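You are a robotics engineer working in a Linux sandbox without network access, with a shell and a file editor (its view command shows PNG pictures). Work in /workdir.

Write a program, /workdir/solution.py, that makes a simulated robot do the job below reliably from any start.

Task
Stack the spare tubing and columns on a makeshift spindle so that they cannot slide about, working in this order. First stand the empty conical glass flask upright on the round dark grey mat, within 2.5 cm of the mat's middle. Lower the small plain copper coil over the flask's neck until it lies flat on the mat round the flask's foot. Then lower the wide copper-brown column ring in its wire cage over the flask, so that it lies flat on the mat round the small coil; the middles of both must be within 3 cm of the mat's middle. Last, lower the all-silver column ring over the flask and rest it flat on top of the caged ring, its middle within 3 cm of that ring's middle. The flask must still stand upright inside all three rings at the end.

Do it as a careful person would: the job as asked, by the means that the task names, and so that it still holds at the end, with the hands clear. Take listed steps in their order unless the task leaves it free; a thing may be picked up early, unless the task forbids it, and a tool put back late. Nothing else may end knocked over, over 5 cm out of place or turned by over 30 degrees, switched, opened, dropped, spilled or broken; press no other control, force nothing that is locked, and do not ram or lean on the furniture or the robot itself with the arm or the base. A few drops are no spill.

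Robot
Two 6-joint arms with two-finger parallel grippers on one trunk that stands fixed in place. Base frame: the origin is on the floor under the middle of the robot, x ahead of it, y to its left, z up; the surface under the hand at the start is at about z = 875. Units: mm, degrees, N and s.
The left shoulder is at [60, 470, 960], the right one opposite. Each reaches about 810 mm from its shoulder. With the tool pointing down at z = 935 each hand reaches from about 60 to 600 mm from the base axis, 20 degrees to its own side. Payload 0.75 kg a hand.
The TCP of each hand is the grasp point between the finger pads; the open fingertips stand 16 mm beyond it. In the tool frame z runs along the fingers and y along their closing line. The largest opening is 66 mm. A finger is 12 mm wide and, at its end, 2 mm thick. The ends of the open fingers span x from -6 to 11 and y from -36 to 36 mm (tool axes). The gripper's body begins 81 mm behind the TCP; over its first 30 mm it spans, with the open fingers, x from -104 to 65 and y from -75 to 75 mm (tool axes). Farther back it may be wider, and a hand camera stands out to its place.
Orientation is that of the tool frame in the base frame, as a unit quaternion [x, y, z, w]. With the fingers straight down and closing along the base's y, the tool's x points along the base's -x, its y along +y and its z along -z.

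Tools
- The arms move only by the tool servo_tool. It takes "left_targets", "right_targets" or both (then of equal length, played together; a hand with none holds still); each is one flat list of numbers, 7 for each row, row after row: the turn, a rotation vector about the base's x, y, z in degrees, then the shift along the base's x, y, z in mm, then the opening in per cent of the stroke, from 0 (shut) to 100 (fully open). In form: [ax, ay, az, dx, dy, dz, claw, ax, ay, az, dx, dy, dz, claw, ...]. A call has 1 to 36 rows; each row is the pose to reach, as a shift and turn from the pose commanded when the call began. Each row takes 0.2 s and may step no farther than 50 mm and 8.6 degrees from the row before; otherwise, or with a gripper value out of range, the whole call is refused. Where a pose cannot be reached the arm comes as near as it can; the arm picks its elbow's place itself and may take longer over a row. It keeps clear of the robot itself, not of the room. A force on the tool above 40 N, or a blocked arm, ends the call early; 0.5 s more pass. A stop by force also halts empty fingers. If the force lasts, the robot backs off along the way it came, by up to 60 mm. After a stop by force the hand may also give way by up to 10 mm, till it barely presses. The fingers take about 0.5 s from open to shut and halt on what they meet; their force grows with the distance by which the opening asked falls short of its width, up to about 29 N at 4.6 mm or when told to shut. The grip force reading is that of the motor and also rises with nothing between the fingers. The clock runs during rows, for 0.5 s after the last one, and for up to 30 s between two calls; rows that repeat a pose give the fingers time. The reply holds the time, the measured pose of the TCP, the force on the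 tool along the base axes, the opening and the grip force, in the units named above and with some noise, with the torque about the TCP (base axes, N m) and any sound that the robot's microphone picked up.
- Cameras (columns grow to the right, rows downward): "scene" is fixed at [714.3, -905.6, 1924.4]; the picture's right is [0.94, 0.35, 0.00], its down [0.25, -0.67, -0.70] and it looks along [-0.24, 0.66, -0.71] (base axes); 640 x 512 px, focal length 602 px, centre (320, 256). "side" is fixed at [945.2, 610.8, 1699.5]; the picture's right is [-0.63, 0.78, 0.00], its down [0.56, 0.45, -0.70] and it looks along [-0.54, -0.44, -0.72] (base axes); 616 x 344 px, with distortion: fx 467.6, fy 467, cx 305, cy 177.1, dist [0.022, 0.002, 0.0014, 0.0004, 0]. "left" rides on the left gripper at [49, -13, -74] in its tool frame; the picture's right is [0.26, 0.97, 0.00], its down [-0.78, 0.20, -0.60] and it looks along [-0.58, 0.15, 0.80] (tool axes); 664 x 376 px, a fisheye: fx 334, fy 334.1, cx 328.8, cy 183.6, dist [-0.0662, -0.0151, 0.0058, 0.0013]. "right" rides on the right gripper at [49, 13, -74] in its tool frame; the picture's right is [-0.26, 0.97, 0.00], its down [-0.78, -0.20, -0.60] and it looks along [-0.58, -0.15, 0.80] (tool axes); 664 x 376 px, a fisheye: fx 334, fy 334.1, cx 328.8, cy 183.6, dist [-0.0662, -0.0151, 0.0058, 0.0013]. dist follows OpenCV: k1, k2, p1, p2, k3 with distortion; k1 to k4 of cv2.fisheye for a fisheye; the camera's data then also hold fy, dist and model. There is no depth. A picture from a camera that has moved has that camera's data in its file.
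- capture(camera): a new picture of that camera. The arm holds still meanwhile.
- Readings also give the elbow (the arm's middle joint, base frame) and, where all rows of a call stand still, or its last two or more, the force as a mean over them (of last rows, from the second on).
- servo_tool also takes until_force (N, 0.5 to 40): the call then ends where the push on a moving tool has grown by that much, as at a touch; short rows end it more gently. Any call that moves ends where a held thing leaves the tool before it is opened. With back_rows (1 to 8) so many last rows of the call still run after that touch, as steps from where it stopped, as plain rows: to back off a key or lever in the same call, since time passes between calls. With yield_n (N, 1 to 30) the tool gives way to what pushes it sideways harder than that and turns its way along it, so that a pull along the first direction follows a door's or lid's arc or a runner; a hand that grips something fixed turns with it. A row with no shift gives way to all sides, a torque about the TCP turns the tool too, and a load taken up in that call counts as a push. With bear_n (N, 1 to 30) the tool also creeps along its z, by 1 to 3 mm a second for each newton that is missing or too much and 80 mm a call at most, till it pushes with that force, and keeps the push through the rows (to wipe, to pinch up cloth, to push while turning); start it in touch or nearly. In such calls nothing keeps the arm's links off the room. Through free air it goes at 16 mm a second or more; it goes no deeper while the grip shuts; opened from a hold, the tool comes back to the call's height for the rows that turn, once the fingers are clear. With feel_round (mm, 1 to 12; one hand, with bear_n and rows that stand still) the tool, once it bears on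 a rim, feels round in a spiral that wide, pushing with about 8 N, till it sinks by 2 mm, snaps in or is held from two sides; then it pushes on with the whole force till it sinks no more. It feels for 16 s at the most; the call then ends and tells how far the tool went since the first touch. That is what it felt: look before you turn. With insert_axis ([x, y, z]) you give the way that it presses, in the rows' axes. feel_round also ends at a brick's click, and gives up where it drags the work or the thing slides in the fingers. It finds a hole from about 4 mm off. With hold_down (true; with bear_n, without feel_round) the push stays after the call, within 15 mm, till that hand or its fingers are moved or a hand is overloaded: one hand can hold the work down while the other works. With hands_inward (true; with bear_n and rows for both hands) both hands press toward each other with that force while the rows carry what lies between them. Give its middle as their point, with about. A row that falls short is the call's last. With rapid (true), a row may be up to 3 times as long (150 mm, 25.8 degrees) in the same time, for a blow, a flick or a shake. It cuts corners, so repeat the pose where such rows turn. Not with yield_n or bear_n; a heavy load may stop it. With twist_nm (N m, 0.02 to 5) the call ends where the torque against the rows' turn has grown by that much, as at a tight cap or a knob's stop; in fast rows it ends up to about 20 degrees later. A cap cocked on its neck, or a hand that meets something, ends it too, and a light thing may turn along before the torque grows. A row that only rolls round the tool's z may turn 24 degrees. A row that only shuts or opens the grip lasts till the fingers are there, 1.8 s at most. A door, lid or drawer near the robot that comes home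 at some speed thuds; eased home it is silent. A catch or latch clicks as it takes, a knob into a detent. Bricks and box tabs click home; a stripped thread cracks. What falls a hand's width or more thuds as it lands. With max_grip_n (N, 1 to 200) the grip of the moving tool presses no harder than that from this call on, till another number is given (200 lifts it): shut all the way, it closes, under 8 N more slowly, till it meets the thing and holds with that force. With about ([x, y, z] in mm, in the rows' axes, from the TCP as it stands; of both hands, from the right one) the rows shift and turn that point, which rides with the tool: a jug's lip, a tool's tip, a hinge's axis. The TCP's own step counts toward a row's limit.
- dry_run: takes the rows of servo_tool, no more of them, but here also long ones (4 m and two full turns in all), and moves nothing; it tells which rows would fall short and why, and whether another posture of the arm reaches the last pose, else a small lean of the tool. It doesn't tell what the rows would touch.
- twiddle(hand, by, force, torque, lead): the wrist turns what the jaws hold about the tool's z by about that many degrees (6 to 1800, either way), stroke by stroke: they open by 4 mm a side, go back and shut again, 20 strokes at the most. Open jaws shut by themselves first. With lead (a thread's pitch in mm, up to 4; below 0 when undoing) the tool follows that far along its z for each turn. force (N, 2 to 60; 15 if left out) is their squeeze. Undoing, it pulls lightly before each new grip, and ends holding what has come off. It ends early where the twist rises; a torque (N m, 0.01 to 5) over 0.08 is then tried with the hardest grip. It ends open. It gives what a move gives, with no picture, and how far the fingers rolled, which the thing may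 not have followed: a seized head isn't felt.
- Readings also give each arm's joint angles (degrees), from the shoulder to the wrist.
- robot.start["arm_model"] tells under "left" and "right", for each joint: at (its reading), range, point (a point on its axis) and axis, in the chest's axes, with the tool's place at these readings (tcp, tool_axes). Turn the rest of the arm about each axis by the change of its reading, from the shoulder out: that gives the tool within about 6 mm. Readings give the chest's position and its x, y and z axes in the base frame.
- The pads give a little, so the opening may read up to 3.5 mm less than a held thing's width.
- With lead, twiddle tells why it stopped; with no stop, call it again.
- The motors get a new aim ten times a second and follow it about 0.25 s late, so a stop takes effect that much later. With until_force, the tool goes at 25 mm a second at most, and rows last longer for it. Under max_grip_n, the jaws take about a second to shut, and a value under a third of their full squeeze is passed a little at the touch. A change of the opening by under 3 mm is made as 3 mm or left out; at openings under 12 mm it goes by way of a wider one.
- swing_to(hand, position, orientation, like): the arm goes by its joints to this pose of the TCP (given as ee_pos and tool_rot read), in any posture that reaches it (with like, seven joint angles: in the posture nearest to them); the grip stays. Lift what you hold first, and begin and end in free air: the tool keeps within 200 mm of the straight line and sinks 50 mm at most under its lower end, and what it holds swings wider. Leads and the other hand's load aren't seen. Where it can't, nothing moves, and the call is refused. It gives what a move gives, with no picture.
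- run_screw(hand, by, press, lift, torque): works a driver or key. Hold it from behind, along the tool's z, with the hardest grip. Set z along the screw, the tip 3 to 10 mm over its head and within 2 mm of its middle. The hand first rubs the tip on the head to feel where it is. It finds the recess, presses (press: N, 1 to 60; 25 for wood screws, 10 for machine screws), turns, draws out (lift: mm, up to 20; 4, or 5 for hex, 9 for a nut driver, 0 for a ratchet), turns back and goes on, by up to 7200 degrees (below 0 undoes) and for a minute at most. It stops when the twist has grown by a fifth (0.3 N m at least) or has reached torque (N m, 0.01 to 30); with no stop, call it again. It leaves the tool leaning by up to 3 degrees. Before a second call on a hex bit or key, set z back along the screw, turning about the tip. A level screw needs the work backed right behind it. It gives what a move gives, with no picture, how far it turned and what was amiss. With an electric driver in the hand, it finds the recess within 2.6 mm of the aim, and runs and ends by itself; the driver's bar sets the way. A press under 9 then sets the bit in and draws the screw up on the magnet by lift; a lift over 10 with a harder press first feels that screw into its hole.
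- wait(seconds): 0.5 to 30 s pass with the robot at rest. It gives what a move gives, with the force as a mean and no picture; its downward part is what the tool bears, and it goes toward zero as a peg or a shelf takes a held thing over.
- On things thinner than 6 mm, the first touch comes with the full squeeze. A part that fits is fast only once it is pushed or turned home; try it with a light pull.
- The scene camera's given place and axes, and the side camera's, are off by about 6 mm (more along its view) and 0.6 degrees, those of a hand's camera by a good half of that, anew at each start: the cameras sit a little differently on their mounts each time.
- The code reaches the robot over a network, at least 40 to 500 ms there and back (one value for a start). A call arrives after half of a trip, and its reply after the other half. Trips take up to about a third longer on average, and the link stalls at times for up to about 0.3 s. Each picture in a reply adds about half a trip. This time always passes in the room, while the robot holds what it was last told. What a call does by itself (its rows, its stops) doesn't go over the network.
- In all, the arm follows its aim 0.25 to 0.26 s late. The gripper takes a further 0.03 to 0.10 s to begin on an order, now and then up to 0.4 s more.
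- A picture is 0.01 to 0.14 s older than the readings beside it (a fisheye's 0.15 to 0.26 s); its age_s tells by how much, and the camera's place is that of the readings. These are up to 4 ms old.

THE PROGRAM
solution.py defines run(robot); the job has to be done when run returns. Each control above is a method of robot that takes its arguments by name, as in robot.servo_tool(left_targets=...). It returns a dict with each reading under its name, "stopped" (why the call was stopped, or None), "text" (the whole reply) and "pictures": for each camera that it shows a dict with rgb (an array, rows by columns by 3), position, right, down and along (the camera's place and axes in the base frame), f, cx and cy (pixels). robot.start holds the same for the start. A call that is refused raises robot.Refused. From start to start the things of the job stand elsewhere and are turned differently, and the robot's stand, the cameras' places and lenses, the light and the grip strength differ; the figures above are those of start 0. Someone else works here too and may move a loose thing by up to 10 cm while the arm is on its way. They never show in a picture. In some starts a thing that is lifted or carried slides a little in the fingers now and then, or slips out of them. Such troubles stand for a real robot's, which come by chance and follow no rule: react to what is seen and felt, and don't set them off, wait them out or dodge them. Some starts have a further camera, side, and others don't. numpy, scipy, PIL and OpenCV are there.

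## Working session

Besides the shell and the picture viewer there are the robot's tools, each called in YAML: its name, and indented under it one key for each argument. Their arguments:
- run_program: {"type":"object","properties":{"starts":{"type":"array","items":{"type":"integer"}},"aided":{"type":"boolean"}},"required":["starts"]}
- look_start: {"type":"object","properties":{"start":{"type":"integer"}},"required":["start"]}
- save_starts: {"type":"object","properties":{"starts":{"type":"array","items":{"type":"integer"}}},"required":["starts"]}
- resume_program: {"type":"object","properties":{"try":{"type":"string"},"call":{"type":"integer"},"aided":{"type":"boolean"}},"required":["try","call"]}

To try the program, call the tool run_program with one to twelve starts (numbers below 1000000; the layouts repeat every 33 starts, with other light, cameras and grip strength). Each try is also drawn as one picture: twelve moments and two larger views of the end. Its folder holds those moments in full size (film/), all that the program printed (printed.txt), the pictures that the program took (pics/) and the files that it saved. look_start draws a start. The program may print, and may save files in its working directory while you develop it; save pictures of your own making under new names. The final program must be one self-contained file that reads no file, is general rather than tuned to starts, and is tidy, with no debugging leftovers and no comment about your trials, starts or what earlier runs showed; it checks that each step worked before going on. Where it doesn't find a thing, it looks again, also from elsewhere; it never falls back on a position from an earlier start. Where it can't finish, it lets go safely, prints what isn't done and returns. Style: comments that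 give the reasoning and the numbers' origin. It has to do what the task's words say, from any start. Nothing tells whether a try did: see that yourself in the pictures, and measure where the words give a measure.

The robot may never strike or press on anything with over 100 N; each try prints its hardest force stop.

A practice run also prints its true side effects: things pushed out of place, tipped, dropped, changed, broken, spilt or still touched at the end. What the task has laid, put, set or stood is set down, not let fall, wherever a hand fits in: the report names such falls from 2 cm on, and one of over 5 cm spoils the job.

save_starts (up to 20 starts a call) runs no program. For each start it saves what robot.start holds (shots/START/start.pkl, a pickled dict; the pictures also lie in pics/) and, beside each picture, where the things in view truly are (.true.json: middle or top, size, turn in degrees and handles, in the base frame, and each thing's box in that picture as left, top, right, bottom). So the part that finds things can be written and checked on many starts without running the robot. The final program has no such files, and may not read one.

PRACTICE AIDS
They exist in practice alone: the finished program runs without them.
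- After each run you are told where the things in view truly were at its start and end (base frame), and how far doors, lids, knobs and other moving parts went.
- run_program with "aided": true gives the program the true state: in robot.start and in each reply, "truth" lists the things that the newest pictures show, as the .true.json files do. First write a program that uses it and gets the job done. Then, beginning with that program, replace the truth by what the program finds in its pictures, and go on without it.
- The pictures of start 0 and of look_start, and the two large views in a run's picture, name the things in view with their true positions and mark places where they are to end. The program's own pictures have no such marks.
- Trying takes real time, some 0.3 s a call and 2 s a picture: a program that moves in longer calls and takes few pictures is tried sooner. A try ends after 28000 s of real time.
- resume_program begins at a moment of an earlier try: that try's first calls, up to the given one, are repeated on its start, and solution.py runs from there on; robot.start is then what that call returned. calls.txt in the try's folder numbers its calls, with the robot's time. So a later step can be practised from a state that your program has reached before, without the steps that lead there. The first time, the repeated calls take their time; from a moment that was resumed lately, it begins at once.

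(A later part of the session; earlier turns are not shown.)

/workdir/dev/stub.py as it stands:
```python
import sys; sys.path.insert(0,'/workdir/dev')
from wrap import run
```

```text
truly, at the end (base frame, mm): conical flask middle [388.0, 1.0, 931.0], turned 8.0 degrees; mouse mat middle [390.0, 0.0, 876.0], turned -90.0 degrees; tubing coil middle [385.0, 1.0, 886.0], turned 56.0 degrees; capillary column middle [383.0, 3.0, 895.0], turned -126.0 degrees; packed column middle [384.0, 5.0, 929.0], turned 41.0 degrees; crimping ram middle [630.0, -360.0, 1028.0], slid to -0.0 (shut 0.0, open 45.0); centrifuge tube middle [594.0, 362.0, 938.0], turned -90.0 degrees; crimping press lever middle [633.0, -405.0, 1242.0], turned to -0.0 degrees (shut 0.0, open 65.0); vortex mixer speed dial middle [595.0, 558.0, 911.0], turned to 0.0 degrees (shut 0.0, open 240.0); sample reader scan key middle [593.0, -618.0, 898.0], slid to -0.0 (shut 0.0, open 2.0); marker pen middle [555.0, 660.0, 884.0], turned -86.0 degrees; centrifuge tube middle [646.0, 362.0, 938.0], turned -90.0 degrees; centrifuge tube middle [594.0, 258.0, 938.0], turned -90.0 degrees; bench cloth middle [377.0, -782.0, 876.0], its own corners [[266.0, -668.0, 876.0], [261.0, -885.0, 877.0], [481.0, -892.0, 876.0], [486.0, -674.0, 877.0]], 100% lying open; sample prep upper drawer middle [440.0, 510.0, 734.0], slid to 0.0 (shut 0.0, open 360.0); tube rack middle [620.0, 310.0, 905.0], turned -90.0 degrees
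truly, parts that move: crimping ram slides from 0 (shut) to 45 (open) mm: -0 at the start, -0 to -0 on the way, -0 at the end; sample reader scan key slides from 0 (shut) to 2 (open) mm: -0 at the start, -0 to -0 on the way, -0 at the end; crimping press lever turns from 0 (shut) to 65 (open) degrees: -0 at the start, -0 to -0 on the way, -0 at the end; vial upper drawer slides from 0 (shut) to 360 (open) mm: 0 at the start, 0 to 0 on the way, 0 at the end; vortex mixer speed dial turns from 0 (shut) to 240 (open) degrees: 0 at the start, 0 to 0 on the way, 0 at the end; sample prep upper drawer slides from 0 (shut) to 360 (open) mm: 0 at the start, 0 to 0 on the way, 0 at the end; sample prep lower drawer slides from 0 (shut) to 360 (open) mm: 0 at the start, 0 to 0 on the way, 0 at the end
The stack stands.

start 110: the program ran to its end; ended at 197 s after 121 calls; force stops 0; side effects: none; picture: runs/026_start110/film.png
truly, at the start (base frame, mm): conical flask middle [503.0, 224.0, 928.0], turned -108.0 degrees; mouse mat middle [390.0, 0.0, 876.0], turned -90.0 degrees; tubing coil middle [297.0, 240.0, 883.0], turned 176.0 degrees; capillary column middle [327.0, 418.0, 892.0], turned 5.0 degrees; packed column middle [391.0, -222.0, 892.0], turned -119.0 degrees; centrifuge tube middle [594.0, 362.0, 938.0], turned -90.0 degrees; vortex mixer speed dial middle [595.0, 558.0, 911.0], turned to 0.0 degrees (shut 0.0, open 240.0); crimp cap middle [580.0, -80.0, 958.0], turned -90.0 degrees; centrifuge tube middle [646.0, 362.0, 938.0], turned -90.0 degrees; crimp cap middle [580.0, -120.0, 958.0], turned -90.0 degrees; autosampler vial middle [568.0, 25.0, 896.0], turned -90.0 degrees; headspace vial middle [580.0, -80.0, 918.0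], turned -90.0 degrees; centrifuge tube middle [594.0, 258.0, 938.0], turned -90.0 degrees; crimp cap middle [580.0, -160.0, 958.0], turned -90.0 degrees; marker pen middle [555.0, 660.0, 884.0], turned -86.0 degrees; headspace vial middle [580.0, -120.0, 918.0], turned -90.0 degrees
truly, at the end (base frame, mm): conical flask middle [391.0, 1.0, 931.0], turned -164.0 degrees; mouse mat middle [390.0, 0.0, 876.0], turned -90.0 degrees; tubing coil middle [387.0, 2.0, 886.0], turned 92.0 degrees; capillary column middle [385.0, 3.0, 895.0], turned -127.0 degrees; packed column middle [383.0, 2.0, 929.0], turned -65.0 degrees; crimping ram middle [630.0, -360.0, 1028.0], slid to -0.0 (shut 0.0, open 45.0); centrifuge tube middle [594.0, 362.0, 938.0], turned -90.0 degrees; vortex mixer speed dial middle [595.0, 558.0, 911.0], turned to 0.0 degrees (shut 0.0, open 240.0); sample reader scan key middle [593.0, -618.0, 898.0], slid to -0.0 (shut 0.0, open 2.0); marker pen middle [555.0, 660.0, 884.0], turned -86.0 degrees; centrifuge tube middle [646.0, 362.0, 938.0], turned -90.0 degrees; centrifuge tube middle [594.0, 258.0, 938.0], turned -90.0 degrees; bench cloth middle [377.0, -782.0, 876.0], its own corners [[266.0, -668.0, 876.0], [261.0, -885.0, 877.0], [481.0, -892.0, 876.0], [486.0, -674.0, 877.0]], 100% lying open; sample prep upper drawer middle [440.0, 510.0, 734.0], slid to 0.0 (shut 0.0, open 360.0); block heater power switch middle [574.0, 720.0, 919.0], turned to -0.0 degrees (shut 0.0, open 20.0); tube rack middle [620.0, 310.0, 905.0], turned -90.0 degrees
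truly, parts that move: vortex mixer speed dial turns from 0 (shut) to 240 (open) degrees: 0 at the start, 0 to 0 on the way, 0 at the end; crimping ram slides from 0 (shut) to 45 (open) mm: -0 at the start, -0 to -0 on the way, -0 at the end; vortex mixer cup slides from 0 (shut) to 3 (open) mm: -0 at the start, -0 to -0 on the way, -0 at the end; sample prep upper drawer slides from 0 (shut) to 360 (open) mm: 0 at the start, 0 to 0 on the way, 0 at the end; sample reader scan key slides from 0 (shut) to 2 (open) mm: -0 at the start, -0 to -0 on the way, -0 at the end; sample prep lower drawer slides from 0 (shut) to 360 (open) mm: 0 at the start, 0 to 0 on the way, 0 at the end; vial upper drawer slides from 0 (shut) to 360 (open) mm: 0 at the start, 0 to 0 on the way, 0 at the end; block heater power switch turns from 0 (shut) to 20 (open) degrees: -0 at the start, -0 to -0 on the way, -0 at the end
The stack stands.

start 111: the program ran to its end; ended at 182 s after 124 calls; force stops 0; side effects: none; picture: runs/026_start111/film.png
truly, at the start (base frame, mm): conical flask middle [557.0, 267.0, 928.0], turned -14.0 degrees; mouse mat middle [428.0, -6.0, 876.0], turned -85.0 degrees; tubing coil middle [415.0, 201.0, 883.0], turned 161.0 degrees; capillary column middle [415.0, 475.0, 892.0], turned -179.0 degrees; packed column middle [434.0, -329.0, 892.0], turned 94.0 degrees; centrifuge tube middle [644.0, 258.0, 938.0], turned -90.0 degrees; centrifuge tube middle [644.0, 362.0, 938.0], turned -90.0 degrees; autosampler vial middle [618.0, 135.0, 896.0], turned -90.0 degrees; tube rack middle [670.0, 310.0, 905.0], turned -90.0 degrees; centrifuge tube middle [696.0, 258.0, 938.0], turned -90.0 degrees; autosampler vial middle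 [618.0, 91.0, 896.0], turned -90.0 degrees; centrifuge tube middle [696.0, 362.0, 938.0], turned -90.0 degrees; autosampler vial middle [662.0, 135.0, 896.0], turned -90.0 degrees; crimp cap middle [630.0, -80.0, 958.0], turned -90.0 degrees; crimp cap middle [630.0, -120.0, 958.0], turned -90.0 degrees; autosampler vial middle [618.0, 25.0, 896.0], turned -90.0 degrees
truly, at the end (base frame, mm): conical flask middle [429.0, -6.0, 931.0], turned -59.0 degrees; mouse mat middle [428.0, -8.0, 876.0], turned -85.0 degrees; tubing coil middle [423.0, -4.0, 886.0], turned 146.0 degrees; capillary column middle [423.0, -3.0, 895.0], turned 72.0 degrees; packed column middle [427.0, -1.0, 929.0], turned 167.0 degrees; crimping ram middle [680.0, -360.0, 1028.0], slid to -0.0 (shut 0.0, open 45.0); centrifuge tube middle [644.0, 362.0, 938.0], turned -90.0 degrees; crimping press lever middle [683.0, -405.0, 1242.0], turned to -0.0 degrees (shut 0.0, open 65.0); vortex mixer speed dial middle [645.0, 558.0, 911.0], turned to 0.0 degrees (shut 0.0, open 240.0); bench cloth middle [427.0, -782.0, 876.0], its own corners [[316.0, -668.0, 876.0], [311.0, -885.0, 877.0], [531.0, -892.0, 876.0], [536.0, -674.0, 877.0]], 100% lying open; marker pen middle [605.0, 660.0, 884.0], turned -86.0 degrees; sample reader scan key middle [643.0, -618.0, 898.0], slid to -0.0 (shut 0.0, open 2.0); centrifuge tube middle [644.0, 258.0, 938.0], turned -90.0 degrees; centrifuge tube middle [696.0, 362.0, 938.0], turned -90.0 degrees; tube rack middle [670.0, 310.0, 905.0], turned -90.0 degrees
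truly, parts that move: crimping ram slides from 0 (shut) to 45 (open) mm: -0 at the start, -0 to -0 on the way, -0 at the end; vortex mixer speed dial turns from 0 (shut) to 240 (open) degrees: 0 at the start, 0 to 0 on the way, 0 at the end; crimping press lever turns from 0 (shut) to 65 (open) degrees: -0 at the start, -0 to -0 on the way, -0 at the end; sample prep upper drawer slides from 0 (shut) to 360 (open) mm: 0 at the start, 0 to 0 on the way, 0 at the end; block heater power switch turns from 0 (shut) to 20 (open) degrees: -0 at the start, -0 to -0 on the way, -0 at the end; sample prep lower drawer slides from 0 (shut) to 360 (open) mm: 0 at the start, 0 to 0 on the way, 0 at the end; sample reader scan key slides from 0 (shut) to 2 (open) mm: -0 at the start, -0 to -0 on the way, -0 at the end; vial upper drawer slides from 0 (shut) to 360 (open) mm: 0 at the start, 0 to 0 on the way, 0 at the end
The stack stands.
```

View /workdir/runs/026_start104/film.png

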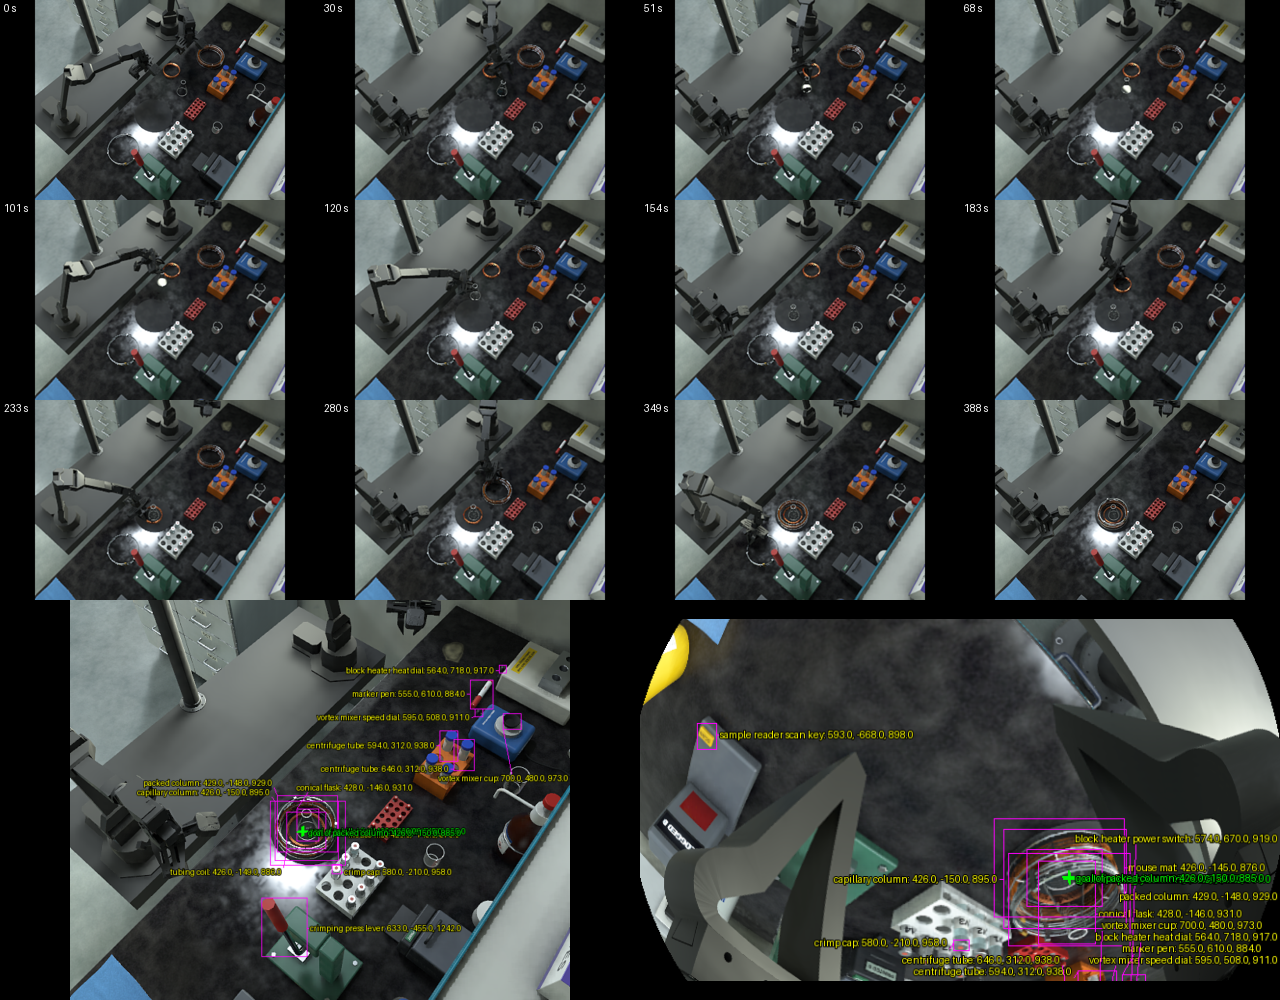

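```bash
cd /workdir; ls runs/026_start104 runs/026_start104/pics | head -60; cut -c1-200 runs/026_start104/calls.txt | head -70
```

```text
runs/026_start104:
calls.txt
film
film.png
pics
printed.txt
solution.py

runs/026_start104/pics:
000_left.json
000_left.png
000_right.json
000_right.png
000_scene.json
000_scene.png
000_side.json
000_side.png
004_scene.json
004_scene.png
005_side.json
005_side.png
008_left.json
008_left.png
010_left.json
010_left.png
014_left.json
014_left.png
018_left.json
018_left.png
020_left.json
020_left.png
022_left.json
022_left.png
025_left.json
025_left.png
042_right.json
042_right.png
047_scene.json
047_scene.png
048_side.json
048_side.png
051_right.json
051_right.png
054_right.json
054_right.png
058_right.json
058_right.png
061_right.json
061_right.png
064_right.json
064_right.png
066_right.json
066_right.png
068_right.json
068_right.png
071_right.json
071_right.png
073_right.json
073_right.png
075_right.json
1 3.4 s servo_tool
2 6.8 s servo_tool
3 7.1 s capture
4 7.8 s capture
5 29.7 s servo_tool
6 30.1 s capture
7 32.0 s servo_tool
8 32.4 s capture
9 34.7 s servo_tool
10 36.2 s servo_tool
11 36.6 s capture
12 38.6 s servo_tool
13 40.0 s servo_tool
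14 40.5 s capture
15 42.5 s servo_tool
16 42.9 s capture
17 44.7 s servo_tool
18 45.1 s capture
19 47.5 s servo_tool
20 47.9 s capture
21 49.5 s servo_tool
22 50.9 s servo_tool
23 52.3 s servo_tool
24 53.6 s servo_tool
25 55.0 s servo_tool
26 56.3 s servo_tool
27 58.0 s servo_tool
28 59.9 s servo_tool
29 61.4 s servo_tool
30 67.7 s servo_tool
31 74.2 s servo_tool
32 74.6 s capture
33 77.2 s wait
34 78.5 s servo_tool
35 85.1 s servo_tool
36 85.5 s capture
37 86.1 s capture
38 100.6 s servo_tool
39 101.0 s capture
40 102.7 s servo_tool
41 103.9 s servo_tool
42 104.3 s capture
43 106.6 s servo_tool
44 107.8 s servo_tool
45 108.2 s capture
46 110.2 s servo_tool
47 111.7 s servo_tool
48 112.1 s capture
49 113.9 s servo_tool
50 114.3 s capture
51 116.0 s servo_tool
52 116.3 s capture
53 118.1 s servo_tool
54 118.5 s capture
55 120.3 s servo_tool
56 120.7 s capture
57 122.6 s servo_tool
58 123.0 s capture
59 124.8 s servo_tool
60 125.3 s capture
61 127.1 s servo_tool
62 127.5 s capture
63 129.4 s servo_tool
64 129.8 s capture
65 132.4 s servo_tool
66 133.8 s servo_tool
67 135.1 s servo_tool
68 136.4 s servo_tool
69 137.7 s servo_tool
70 140.3 s servo_tool
```

```bash
cd /workdir && python - <<'E'
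import cv2,numpy as np,glob
a=[cv2.imread(f'runs/026_start104/pics/{n}.png') for n in ('042_right','051_right','054_right','025_left')]
cv2.imwrite('dev/m1.png',np.vstack([np.hstack(a[:2]),np.hstack(a[2:])]))
E
ls runs/026_start107/pics | grep png | head -20;  cut -c1-200 runs/026_start107/calls.txt | head -20
```

```text
000_left.png
000_right.png
000_scene.png
000_side.png
004_scene.png
005_side.png
008_left.png
013_scene.png
014_side.png
017_left.png
019_left.png
021_left.png
025_left.png
027_left.png
030_left.png
032_left.png
034_left.png
037_left.png
039_left.png
041_left.png
1 3.3 s servo_tool
2 6.2 s servo_tool
3 6.4 s capture
4 6.8 s capture
5 22.3 s servo_tool
6 22.5 s capture
7 24.9 s wait
8 26.0 s servo_tool
9 31.6 s servo_tool
10 31.8 s capture
11 32.1 s capture
12 43.0 s servo_tool
13 43.1 s capture
14 44.6 s servo_tool
15 44.9 s capture
16 46.9 s servo_tool
17 47.1 s capture
18 48.9 s servo_tool
19 50.4 s servo_tool
20 50.6 s capture
```

View /workdir/dev/m1.png

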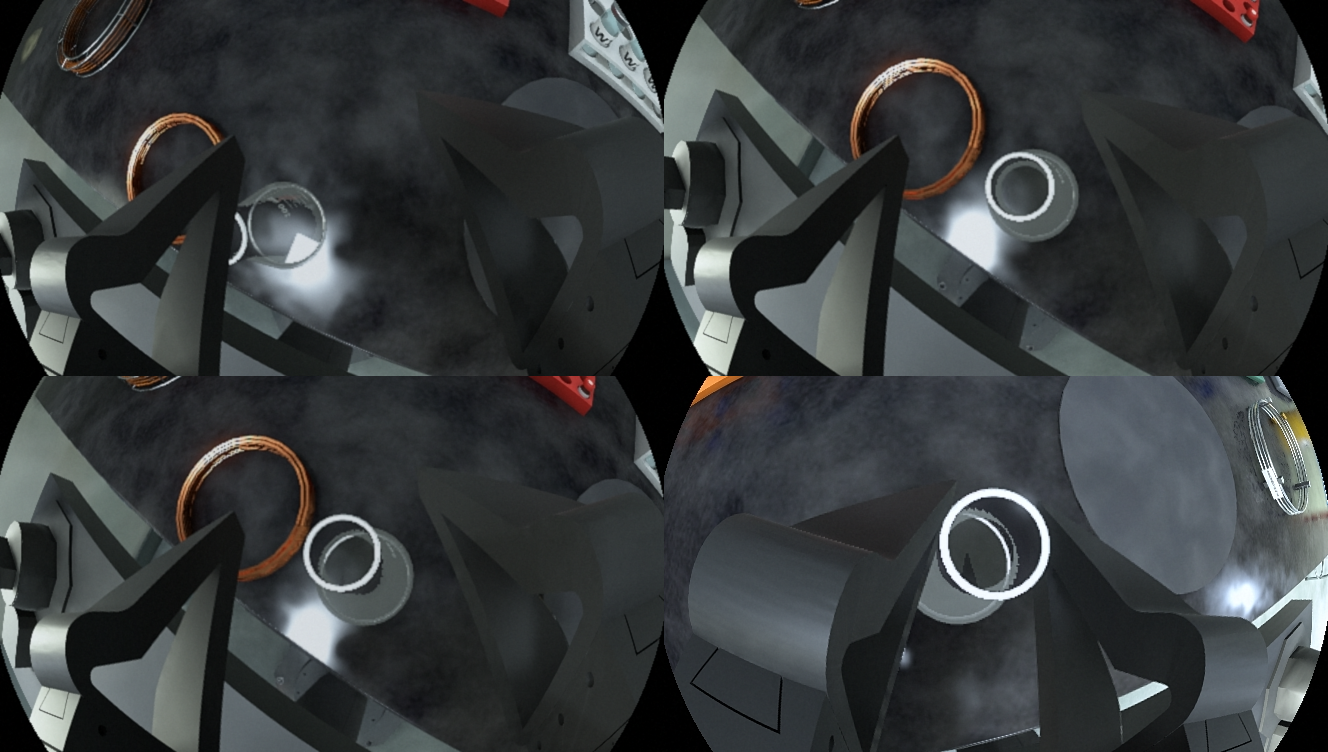

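```bash
cd /workdir && cp dev/stub.py solution.py && ls dev/*.json && cat dev/rs.py
```

```text
dev/provoke_drop.json
dev/provoke_slide.json
"""summary of runs: python rs.py 009"""
import sys,glob,re,collections,numpy as np,ast
for pat in sys.argv[1:]:
  for d in sorted(glob.glob(f'/workdir/runs/{pat}*'),key=lambda d:(d.split('/')[-1][:3],int(d.split('start')[-1]))):
    try: L=open(d+'/log.txt').read().split('\n')
    except FileNotFoundError: continue
    print('==',d.split('/')[-1],[l for l in L if l.startswith('#')][-1].split()[:2])
    low=[]
    for l in L:
        if l.startswith(('!!','**','Trace')) or 'thud' in l or 'Error' in l: print('  ',l[:230])
        m=re.match(r'\s+fit#(\d+) (\S+) (\w+) .* m ([\d.]+) s ([\d.]+)',l)
        if m and (float(m[4])<0.3 or float(m[5])<0.25): low.append(f"{m[1]}:{m[2].replace('/refind','').replace('/find_near','')[-14:]}:{m[3]} {m[4]}/{m[5]}")
        if l.startswith('END'):
            T=ast.literal_eval(l[4:])
            if len(T)==5:
                c={k:np.array(v[0]) for k,v in T.items()};o=lambda a,b:int(round(np.hypot(*(c[a]-c[b])[:2])))
                print('   end: flask',o('flask','mat'),'coil',o('coil','mat'),'cage',o('cage','mat'),'silver',o('silver','cage'),'z',[int(c[k][2]) for k in('flask','coil','cage','silver')],'tilt',[T[k][1] for k in('flask','coil','cage','silver')])
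    if low: print('   low:','; '.join(low[:14]))
```

run_program:
  starts: [112,113,114,115,116,117,118,119,120,121,122,123]
  aided: true

```text
start 112: the program ran to its end; ended at 211 s after 135 calls; force stops 0; side effects: none; picture: runs/027_start112/film.png
truly, at the start (base frame, mm): conical flask middle [502.0, 184.0, 928.0], turned 43.0 degrees; mouse mat middle [350.0, -42.0, 876.0], turned -80.0 degrees; tubing coil middle [337.0, 176.0, 883.0], turned 15.0 degrees; capillary column middle [343.0, 407.0, 892.0], turned 64.0 degrees; packed column middle [405.0, -381.0, 892.0], turned 41.0 degrees; centrifuge tube middle [594.0, 312.0, 938.0], turned -90.0 degrees; vortex mixer speed dial middle [595.0, 508.0, 911.0], turned to 0.0 degrees (shut 0.0, open 240.0); centrifuge tube middle [646.0, 312.0, 938.0], turned -90.0 degrees; centrifuge tube middle [594.0, 208.0, 938.0], turned -90.0 degrees; tube rack middle [620.0, 260.0, 905.0], turned -90.0 degrees; autosampler vial middle [568.0, -25.0, 896.0], turned -90.0 degrees; vortex mixer cup middle [700.0, 480.0, 973.0], slid to -0.0 (shut 0.0, open 3.0); autosampler vial middle [568.0, 41.0, 896.0], turned -90.0 degrees; centrifuge tube middle [646.0, 208.0, 938.0], turned -90.0 degrees; crimp cap middle [580.0, -130.0, 958.0], turned -90.0 degrees; autosampler vial middle [568.0, 85.0, 896.0], turned -90.0 degrees
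truly, at the end (base frame, mm): conical flask middle [350.0, -43.0, 931.0], turned 5.0 degrees; mouse mat middle [350.0, -42.0, 876.0], turned -80.0 degrees; tubing coil middle [347.0, -41.0, 886.0], turned -41.0 degrees; capillary column middle [346.0, -40.0, 895.0], turned -53.0 degrees; packed column middle [353.0, -37.0, 929.0], turned 120.0 degrees; crimping ram middle [630.0, -410.0, 1028.0], slid to -0.0 (shut 0.0, open 45.0); crimping press lever middle [633.0, -455.0, 1242.0], turned to -0.0 degrees (shut 0.0, open 65.0); vortex mixer speed dial middle [595.0, 508.0, 911.0], turned to 0.0 degrees (shut 0.0, open 240.0); marker pen middle [555.0, 610.0, 884.0], turned -86.0 degrees; centrifuge tube middle [594.0, 312.0, 938.0], turned -90.0 degrees; block heater power switch middle [574.0, 670.0, 919.0], turned to -0.0 degrees (shut 0.0, open 20.0); sample prep upper drawer middle [440.0, 460.0, 734.0], slid to 0.0 (shut 0.0, open 360.0); sample reader scan key middle [593.0, -668.0, 898.0], slid to -0.0 (shut 0.0, open 2.0); crimp cap middle [580.0, -210.0, 958.0], turned -90.0 degrees; block heater heat dial middle [564.0, 718.0, 917.0], turned to 0.0 degrees (shut 0.0, open 270.0); centrifuge tube middle [646.0, 312.0, 938.0], turned -90.0 degrees
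truly, parts that move: vortex mixer speed dial turns from 0 (shut) to 240 (open) degrees: 0 at the start, 0 to 0 on the way, 0 at the end; vortex mixer cup slides from 0 (shut) to 3 (open) mm: -0 at the start, -0 to -0 on the way, -0 at the end; crimping ram slides from 0 (shut) to 45 (open) mm: -0 at the start, -0 to -0 on the way, -0 at the end; crimping press lever turns from 0 (shut) to 65 (open) degrees: -0 at the start, -0 to -0 on the way, -0 at the end; block heater power switch turns from 0 (shut) to 20 (open) degrees: -0 at the start, -0 to -0 on the way, -0 at the end; sample prep upper drawer slides from 0 (shut) to 360 (open) mm: 0 at the start, 0 to 0 on the way, 0 at the end; block heater heat dial turns from 0 (shut) to 270 (open) degrees: 0 at the start, 0 to 0 on the way, 0 at the end; sample reader scan key slides from 0 (shut) to 2 (open) mm: -0 at the start, -0 to -0 on the way, -0 at the end
Setback: the right arm was stopped: stopped in row 6 (right hand): the held thing left the tool; the commanded pose is now the measured one
The stack stands.

start 113: the program ran to its end; ended at 262 s after 135 calls; force stops 0; side effects: none; picture: runs/027_start113/film.png
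truly, at the start (base frame, mm): conical flask middle [516.0, 150.0, 928.0], turned 17.0 degrees; mouse mat middle [390.0, -50.0, 876.0], turned -90.0 degrees; tubing coil middle [313.0, 126.0, 883.0], turned -7.0 degrees; capillary column middle [370.0, 406.0, 892.0], turned 7.0 degrees; packed column middle [342.0, -287.0, 892.0], turned -82.0 degrees; centrifuge tube middle [594.0, 312.0, 938.0], turned -90.0 degrees; centrifuge tube middle [594.0, 208.0, 938.0], turned -90.0 degrees; tube rack middle [620.0, 260.0, 905.0], turned -90.0 degrees; centrifuge tube middle [646.0, 312.0, 938.0], turned -90.0 degrees; centrifuge tube middle [646.0, 208.0, 938.0], turned -90.0 degrees; autosampler vial middle [568.0, 85.0, 896.0], turned -90.0 degrees; autosampler vial middle [568.0, -25.0, 896.0], turned -90.0 degrees; crimp cap middle [580.0, -130.0, 958.0], turned -90.0 degrees; autosampler vial middle [612.0, 85.0, 896.0], turned -90.0 degrees; autosampler vial middle [568.0, 41.0, 896.0], turned -90.0 degrees; crimp cap middle [580.0, -170.0, 958.0], turned -90.0 degrees
truly, at the end (base frame, mm): conical flask middle [389.0, -52.0, 931.0], turned -13.0 degrees; mouse mat middle [390.0, -50.0, 876.0], turned -90.0 degrees; tubing coil middle [388.0, -50.0, 886.0], turned -46.0 degrees; capillary column middle [384.0, -49.0, 895.0], turned -118.0 degrees; packed column middle [387.0, -48.0, 929.0], turned -30.0 degrees; crimping ram middle [630.0, -410.0, 1028.0], slid to -0.0 (shut 0.0, open 45.0); vortex mixer speed dial middle [595.0, 508.0, 911.0], turned to 0.0 degrees (shut 0.0, open 240.0); marker pen middle [555.0, 610.0, 884.0], turned -86.0 degrees; centrifuge tube middle [594.0, 312.0, 938.0], turned -90.0 degrees; crimp cap middle [580.0, -210.0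, 958.0], turned -90.0 degrees; sample reader scan key middle [593.0, -668.0, 898.0], slid to -0.0 (shut 0.0, open 2.0); centrifuge tube middle [646.0, 312.0, 938.0], turned -90.0 degrees; centrifuge tube middle [594.0, 208.0, 938.0], turned -90.0 degrees; headspace vial middle [580.0, -210.0, 918.0], turned -90.0 degrees; vortex mixer middle [690.0, 480.0, 917.0], turned -90.0 degrees; tube rack middle [620.0, 260.0, 905.0], turned -90.0 degrees
truly, parts that move: crimping ram slides from 0 (shut) to 45 (open) mm: -0 at the start, -0 to -0 on the way, -0 at the end; vortex mixer speed dial turns from 0 (shut) to 240 (open) degrees: 0 at the start, 0 to 0 on the way, 0 at the end; sample prep upper drawer slides from 0 (shut) to 360 (open) mm: 0 at the start, 0 to 0 on the way, 0 at the end; vortex mixer cup slides from 0 (shut) to 3 (open) mm: -0 at the start, -0 to -0 on the way, -0 at the end; sample reader scan key slides from 0 (shut) to 2 (open) mm: -0 at the start, -0 to -0 on the way, -0 at the end; block heater power switch turns from 0 (shut) to 20 (open) degrees: -0 at the start, -0 to -0 on the way, -0 at the end; sample prep lower drawer slides from 0 (shut) to 360 (open) mm: 0 at the start, 0 to 0 on the way, 0 at the end; block heater heat dial turns from 0 (shut) to 270 (open) degrees: 0 at the start, 0 to 0 on the way, 0 at the end
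Setback: the left arm was stopped: stopped in row 10 (left hand): the held thing left the tool; the commanded pose is now the measured one
The stack stands.

start 114: the program ran to its end; ended at 322 s after 208 calls; force stops 0; side effects: none; picture: runs/027_start114/film.png
truly, at the start (base frame, mm): conical flask middle [451.0, 36.0, 928.0], turned -90.0 degrees; mouse mat middle [390.0, -150.0, 876.0], turned -90.0 degrees; tubing coil middle [407.0, 148.0, 883.0], turned -77.0 degrees; capillary column middle [362.0, 358.0, 892.0], turned 150.0 degrees; packed column middle [358.0, -378.0, 892.0], turned -58.0 degrees; autosampler vial middle [568.0, -59.0, 896.0], turned -90.0 degrees; autosampler vial middle [568.0, -125.0, 896.0], turned -90.0 degrees; autosampler vial middle [568.0, -15.0, 896.0], turned -90.0 degrees; crimp cap middle [580.0, -230.0, 958.0], turned -90.0 degrees; centrifuge tube middle [594.0, 108.0, 938.0], turned -90.0 degrees; centrifuge tube middle [594.0, 212.0, 938.0], turned -90.0 degrees; crimp cap middle [580.0, -270.0, 958.0], turned -90.0 degrees; vial rack middle [590.0, -70.0, 885.0], turned -90.0 degrees; headspace vial middle [580.0, -230.0, 918.0], turned -90.0 degrees; autosampler vial middle [612.0, -59.0, 896.0], turned -90.0 degrees; autosampler vial middle [612.0, -125.0, 896.0], turned -90.0 degrees
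truly, at the end (base frame, mm): conical flask middle [389.0, -158.0, 931.0], turned -52.0 degrees; mouse mat middle [388.0, -159.0, 876.0], turned -87.0 degrees; tubing coil middle [386.0, -162.0, 886.0], turned -94.0 degrees; capillary column middle [386.0, -162.0, 895.0], turned 86.0 degrees; packed column middle [390.0, -162.0, 929.0], turned -23.0 degrees; crimping ram middle [630.0, -510.0, 1028.0], slid to -0.0 (shut 0.0, open 45.0); marker pen middle [555.0, 510.0, 884.0], turned -86.0 degrees; block heater power switch middle [574.0, 570.0, 919.0], turned to -0.0 degrees (shut 0.0, open 20.0); crimp cap middle [580.0, -310.0, 958.0], turned -90.0 degrees; block heater heat dial middle [564.0, 618.0, 917.0], turned to 0.0 degrees (shut 0.0, open 270.0); vortex mixer speed dial middle [595.0, 408.0, 911.0], turned to 0.0 degrees (shut 0.0, open 240.0); crimping press lever middle [633.0, -555.0, 1242.0], turned to -0.0 degrees (shut 0.0, open 65.0); crimp cap middle [580.0, -270.0, 958.0], turned -90.0 degrees; headspace vial middle [580.0, -310.0, 918.0], turned -90.0 degrees; headspace vial middle [580.0, -270.0, 918.0], turned -90.0 degrees; crimp cap middle [580.0, -230.0, 958.0], turned -90.0 degrees
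truly, parts that move: crimping ram slides from 0 (shut) to 45 (open) mm: -0 at the start, -0 to -0 on the way, -0 at the end; vial upper drawer slides from 0 (shut) to 360 (open) mm: 0 at the start, 0 to 0 on the way, 0 at the end; block heater power switch turns from 0 (shut) to 20 (open) degrees: -0 at the start, -0 to -0 on the way, -0 at the end; block heater heat dial turns from 0 (shut) to 270 (open) degrees: 0 at the start, 0 to 0 on the way, 0 at the end; vortex mixer speed dial turns from 0 (shut) to 240 (open) degrees: 0 at the start, 0 to 0 on the way, 0 at the end; sample prep upper drawer slides from 0 (shut) to 360 (open) mm: 0 at the start, 0 to 0 on the way, 0 at the end; crimping press lever turns from 0 (shut) to 65 (open) degrees: -0 at the start, -0 to -0 on the way, -0 at the end
Setback: the right arm was stopped: stopped in row 2 (right hand): the held thing left the tool; the commanded pose is now the measured one
Setback: the right arm was stopped: stopped in row 8 (right hand): the held thing left the tool; the commanded pose is now the measured one
The stack stands.

start 115: the program ran to its end; ended at 166 s after 110 calls; force stops 0; side effects: none; picture: runs/027_start115/film.png
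truly, at the start (base frame, mm): conical flask middle [467.0, 98.0, 928.0], turned -19.0 degrees; mouse mat middle [390.0, -50.0, 876.0], turned -90.0 degrees; tubing coil middle [344.0, 126.0, 883.0], turned -15.0 degrees; capillary column middle [396.0, 349.0, 892.0], turned -41.0 degrees; packed column middle [402.0, -438.0, 892.0], turned 139.0 degrees; centrifuge tube middle [594.0, 208.0, 938.0], turned -90.0 degrees; autosampler vial middle [568.0, 85.0, 896.0], turned -90.0 degrees; autosampler vial middle [568.0, 41.0, 896.0], turned -90.0 degrees; centrifuge tube middle [594.0, 312.0, 938.0], turned -90.0 degrees; crimp cap middle [580.0, -130.0, 958.0], turned -90.0 degrees; crimp cap middle [580.0, -170.0, 958.0], turned -90.0 degrees; autosampler vial middle [612.0, 85.0, 896.0], turned -90.0 degrees; centrifuge tube middle [646.0, 208.0, 938.0], turned -90.0 degrees; vial rack middle [590.0, 30.0, 885.0], turned -90.0 degrees; crimp cap middle [580.0, -210.0, 958.0], turned -90.0 degrees; autosampler vial middle [568.0, -25.0, 896.0], turned -90.0 degrees
truly, at the end (base frame, mm): conical flask middle [389.0, -55.0, 931.0], turned -43.0 degrees; mouse mat middle [390.0, -52.0, 876.0], turned -90.0 degrees; tubing coil middle [385.0, -54.0, 886.0], turned -22.0 degrees; capillary column middle [383.0, -53.0, 895.0], turned -131.0 degrees; packed column middle [387.0, -53.0, 929.0], turned -139.0 degrees; crimping ram middle [630.0, -410.0, 1028.0], slid to -0.0 (shut 0.0, open 45.0); crimping press lever middle [633.0, -455.0, 1242.0], turned to -0.0 degrees (shut 0.0, open 65.0); vortex mixer speed dial middle [595.0, 508.0, 911.0], turned to 0.0 degrees (shut 0.0, open 240.0); marker pen middle [555.0, 610.0, 884.0], turned -86.0 degrees; centrifuge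 tube middle [594.0, 312.0, 938.0], turned -90.0 degrees; crimp cap middle [580.0, -210.0, 958.0], turned -90.0 degrees; block heater heat dial middle [564.0, 718.0, 917.0], turned to 0.0 degrees (shut 0.0, open 270.0); sample reader scan key middle [593.0, -668.0, 898.0], slid to -0.0 (shut 0.0, open 2.0); centrifuge tube middle [646.0, 312.0, 938.0], turned -90.0 degrees; vortex mixer cup middle [700.0, 480.0, 973.0], slid to -0.0 (shut 0.0, open 3.0); headspace vial middle [580.0, -210.0, 918.0], turned -90.0 degrees
truly, parts that move: crimping ram slides from 0 (shut) to 45 (open) mm: -0 at the start, -0 to -0 on the way, -0 at the end; crimping press lever turns from 0 (shut) to 65 (open) degrees: -0 at the start, -0 to -0 on the way, -0 at the end; vortex mixer speed dial turns from 0 (shut) to 240 (open) degrees: 0 at the start, 0 to 0 on the way, 0 at the end; block heater power switch turns from 0 (shut) to 20 (open) degrees: -0 at the start, -0 to -0 on the way, -0 at the end; sample prep upper drawer slides from 0 (shut) to 360 (open) mm: 0 at the start, 0 to 0 on the way, 0 at the end; block heater heat dial turns from 0 (shut) to 270 (open) degrees: 0 at the start, 0 to 0 on the way, 0 at the end; vortex mixer cup slides from 0 (shut) to 3 (open) mm: -0 at the start, -0 to -0 on the way, -0 at the end; sample prep lower drawer slides from 0 (shut) to 360 (open) mm: 0 at the start, 0 to 0 on the way, 0 at the end
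The stack stands.

start 116: the program ran to its end; ended at 178 s after 115 calls; force stops 0; side effects: none; picture: runs/027_start116/film.png
truly, at the start (base frame, mm): conical flask middle [473.0, 179.0, 928.0], turned 160.0 degrees; mouse mat middle [402.0, -51.0, 876.0], turned -90.0 degrees; tubing coil middle [297.0, 190.0, 883.0], turned 3.0 degrees; capillary column middle [336.0, 455.0, 892.0], turned 92.0 degrees; packed column middle [432.0, -420.0, 892.0], turned -140.0 degrees; crimp cap middle [580.0, -130.0, 958.0], turned -90.0 degrees; autosampler vial middle [568.0, -25.0, 896.0], turned -90.0 degrees; crimp cap middle [580.0, -170.0, 958.0], turned -90.0 degrees; headspace vial middle [580.0, -130.0, 918.0], turned -90.0 degrees; autosampler vial middle [568.0, 41.0, 896.0], turned -90.0 degrees; headspace vial middle [580.0, -170.0, 918.0], turned -90.0 degrees; crimp cap middle [580.0, -210.0, 958.0], turned -90.0 degrees; autosampler vial middle [568.0, 85.0, 896.0], turned -90.0 degrees; vial rack middle [590.0, 30.0, 885.0], turned -90.0 degrees; headspace vial middle [580.0, -210.0, 918.0], turned -90.0 degrees; autosampler vial middle [612.0, -25.0, 896.0], turned -90.0 degrees
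truly, at the end (base frame, mm): conical flask middle [403.0, -51.0, 931.0], turned 109.0 degrees; mouse mat middle [402.0, -50.0, 876.0], turned -90.0 degrees; tubing coil middle [399.0, -49.0, 886.0], turned -49.0 degrees; capillary column middle [395.0, -47.0, 895.0], turned -52.0 degrees; packed column middle [398.0, -45.0, 929.0], turned -60.0 degrees; crimping ram middle [630.0, -410.0, 1028.0], slid to -0.0 (shut 0.0, open 45.0); crimping press lever middle [633.0, -455.0, 1242.0], turned to -0.0 degrees (shut 0.0, open 65.0); vortex mixer speed dial middle [595.0, 508.0, 911.0], turned to 0.0 degrees (shut 0.0, open 240.0); marker pen middle [555.0, 610.0, 884.0], turned -86.0 degrees; centrifuge tube middle [594.0, 312.0, 938.0], turned -90.0 degrees; block heater power switch middle [574.0, 670.0, 919.0], turned to -0.0 degrees (shut 0.0, open 20.0); sample reader scan key middle [593.0, -668.0, 898.0], slid to -0.0 (shut 0.0, open 2.0); crimp cap middle [580.0, -210.0, 958.0], turned -90.0 degrees; block heater heat dial middle [564.0, 718.0, 917.0], turned to 0.0 degrees (shut 0.0, open 270.0); centrifuge tube middle [646.0, 312.0, 938.0], turned -90.0 degrees; vortex mixer cup middle [700.0, 480.0, 973.0], slid to -0.0 (shut 0.0, open 3.0)
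truly, parts that move: crimping ram slides from 0 (shut) to 45 (open) mm: -0 at the start, -0 to -0 on the way, -0 at the end; crimping press lever turns from 0 (shut) to 65 (open) degrees: -0 at the start, -0 to -0 on the way, -0 at the end; vial upper drawer slides from 0 (shut) to 360 (open) mm: 0 at the start, 0 to 0 on the way, 0 at the end; vortex mixer speed dial turns from 0 (shut) to 240 (open) degrees: 0 at the start, 0 to 0 on the way, 0 at the end; sample prep upper drawer slides from 0 (shut) to 360 (open) mm: 0 at the start, 0 to 0 on the way, 0 at the end; block heater heat dial turns from 0 (shut) to 270 (open) degrees: 0 at the start, 0 to 0 on the way, 0 at the end; vortex mixer cup slides from 0 (shut) to 3 (open) mm: -0 at the start, -0 to -0 on the way, -0 at the end; sample reader scan key slides from 0 (shut) to 2 (open) mm: -0 at the start, -0 to -0 on the way, -0 at the end
The stack stands.

start 117: the program ran to its end; ended at 182 s after 120 calls; force stops 0; side effects: none; picture: runs/027_start117/film.png
truly, at the start (base frame, mm): conical flask middle [498.0, 135.0, 928.0], turned 40.0 degrees; mouse mat middle [366.0, -48.0, 876.0], turned 178.0 degrees; tubing coil middle [362.0, 160.0, 883.0], turned 82.0 degrees; capillary column middle [347.0, 391.0, 892.0], turned 54.0 degrees; packed column middle [405.0, -288.0, 892.0], turned 90.0 degrees; crimp cap middle [580.0, -130.0, 958.0], turned -90.0 degrees; crimp cap middle [580.0, -170.0, 958.0], turned -90.0 degrees; autosampler vial middle [568.0, -25.0, 896.0], turned -90.0 degrees; headspace vial middle [580.0, -130.0, 918.0], turned -90.0 degrees; crimp cap middle [580.0, -210.0, 958.0], turned -90.0 degrees; headspace vial middle [580.0, -170.0, 918.0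], turned -90.0 degrees; autosampler vial middle [568.0, 41.0, 896.0], turned -90.0 degrees; headspace vial middle [580.0, -210.0, 918.0], turned -90.0 degrees; autosampler vial middle [568.0, 85.0, 896.0], turned -90.0 degrees; vial rack middle [590.0, 30.0, 885.0], turned -90.0 degrees; autosampler vial middle [612.0, -25.0, 896.0], turned -90.0 degrees
truly, at the end (base frame, mm): conical flask middle [365.0, -54.0, 931.0], turned 4.0 degrees; mouse mat middle [366.0, -54.0, 876.0], turned 178.0 degrees; tubing coil middle [362.0, -51.0, 886.0], turned 45.0 degrees; capillary column middle [361.0, -50.0, 895.0], turned -68.0 degrees; packed column middle [363.0, -50.0, 929.0], turned 132.0 degrees; crimping ram middle [630.0, -410.0, 1028.0], slid to -0.0 (shut 0.0, open 45.0); crimping press lever middle [633.0, -455.0, 1242.0], turned to -0.0 degrees (shut 0.0, open 65.0); vortex mixer speed dial middle [595.0, 508.0, 911.0], turned to 0.0 degrees (shut 0.0, open 240.0); marker pen middle [555.0, 610.0, 884.0], turned -86.0 degrees; centrifuge tube middle [594.0, 312.0, 938.0], turned -90.0 degrees; block heater power switch middle [574.0, 670.0, 919.0], turned to -0.0 degrees (shut 0.0, open 20.0); crimp cap middle [580.0, -210.0, 958.0], turned -90.0 degrees; sample reader scan key middle [593.0, -668.0, 898.0], slid to -0.0 (shut 0.0, open 2.0); centrifuge tube middle [646.0, 312.0, 938.0], turned -90.0 degrees; block heater heat dial middle [564.0, 718.0, 917.0], turned to 0.0 degrees (shut 0.0, open 270.0); vortex mixer cup middle [700.0, 480.0, 973.0], slid to -0.0 (shut 0.0, open 3.0)
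truly, parts that move: crimping ram slides from 0 (shut) to 45 (open) mm: -0 at the start, -0 to -0 on the way, -0 at the end; crimping press lever turns from 0 (shut) to 65 (open) degrees: -0 at the start, -0 to -0 on the way, -0 at the end; sample reader scan key slides from 0 (shut) to 2 (open) mm: -0 at the start, -0 to -0 on the way, -0 at the end; vial upper drawer slides from 0 (shut) to 360 (open) mm: 0 at the start, 0 to 0 on the way, 0 at the end; vortex mixer speed dial turns from 0 (shut) to 240 (open) degrees: 0 at the start, 0 to 0 on the way, 0 at the end; block heater power switch turns from 0 (shut) to 20 (open) degrees: -0 at the start, -0 to -0 on the way, -0 at the end; sample prep upper drawer slides from 0 (shut) to 360 (open) mm: 0 at the start, 0 to 0 on the way, 0 at the end; block heater heat dial turns from 0 (shut) to 270 (open) degrees: 0 at the start, 0 to 0 on the way, 0 at the end
The stack stands.

start 118: the program ran to its end; ended at 194 s after 133 calls; force stops 0; side effects: none; picture: runs/027_start118/film.png
truly, at the start (base frame, mm): conical flask middle [456.0, 259.0, 928.0], turned 37.0 degrees; mouse mat middle [397.0, -23.0, 876.0], turned -100.0 degrees; tubing coil middle [323.0, 276.0, 883.0], turned 29.0 degrees; capillary column middle [386.0, 518.0, 892.0], turned 63.0 degrees; packed column middle [328.0, -376.0, 892.0], turned 94.0 degrees; crimp cap middle [580.0, -80.0, 958.0], turned -90.0 degrees; crimp cap middle [580.0, -120.0, 958.0], turned -90.0 degrees; autosampler vial middle [568.0, 25.0, 896.0], turned -90.0 degrees; headspace vial middle [580.0, -80.0, 918.0], turned -90.0 degrees; crimp cap middle [580.0, -160.0, 958.0], turned -90.0 degrees; headspace vial middle [580.0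, -120.0, 918.0], turned -90.0 degrees; autosampler vial middle [568.0, 91.0, 896.0], turned -90.0 degrees; headspace vial middle [580.0, -160.0, 918.0], turned -90.0 degrees; autosampler vial middle [568.0, 135.0, 896.0], turned -90.0 degrees; vial rack middle [590.0, 80.0, 885.0], turned -90.0 degrees; centrifuge tube middle [594.0, 258.0, 938.0], turned -90.0 degrees
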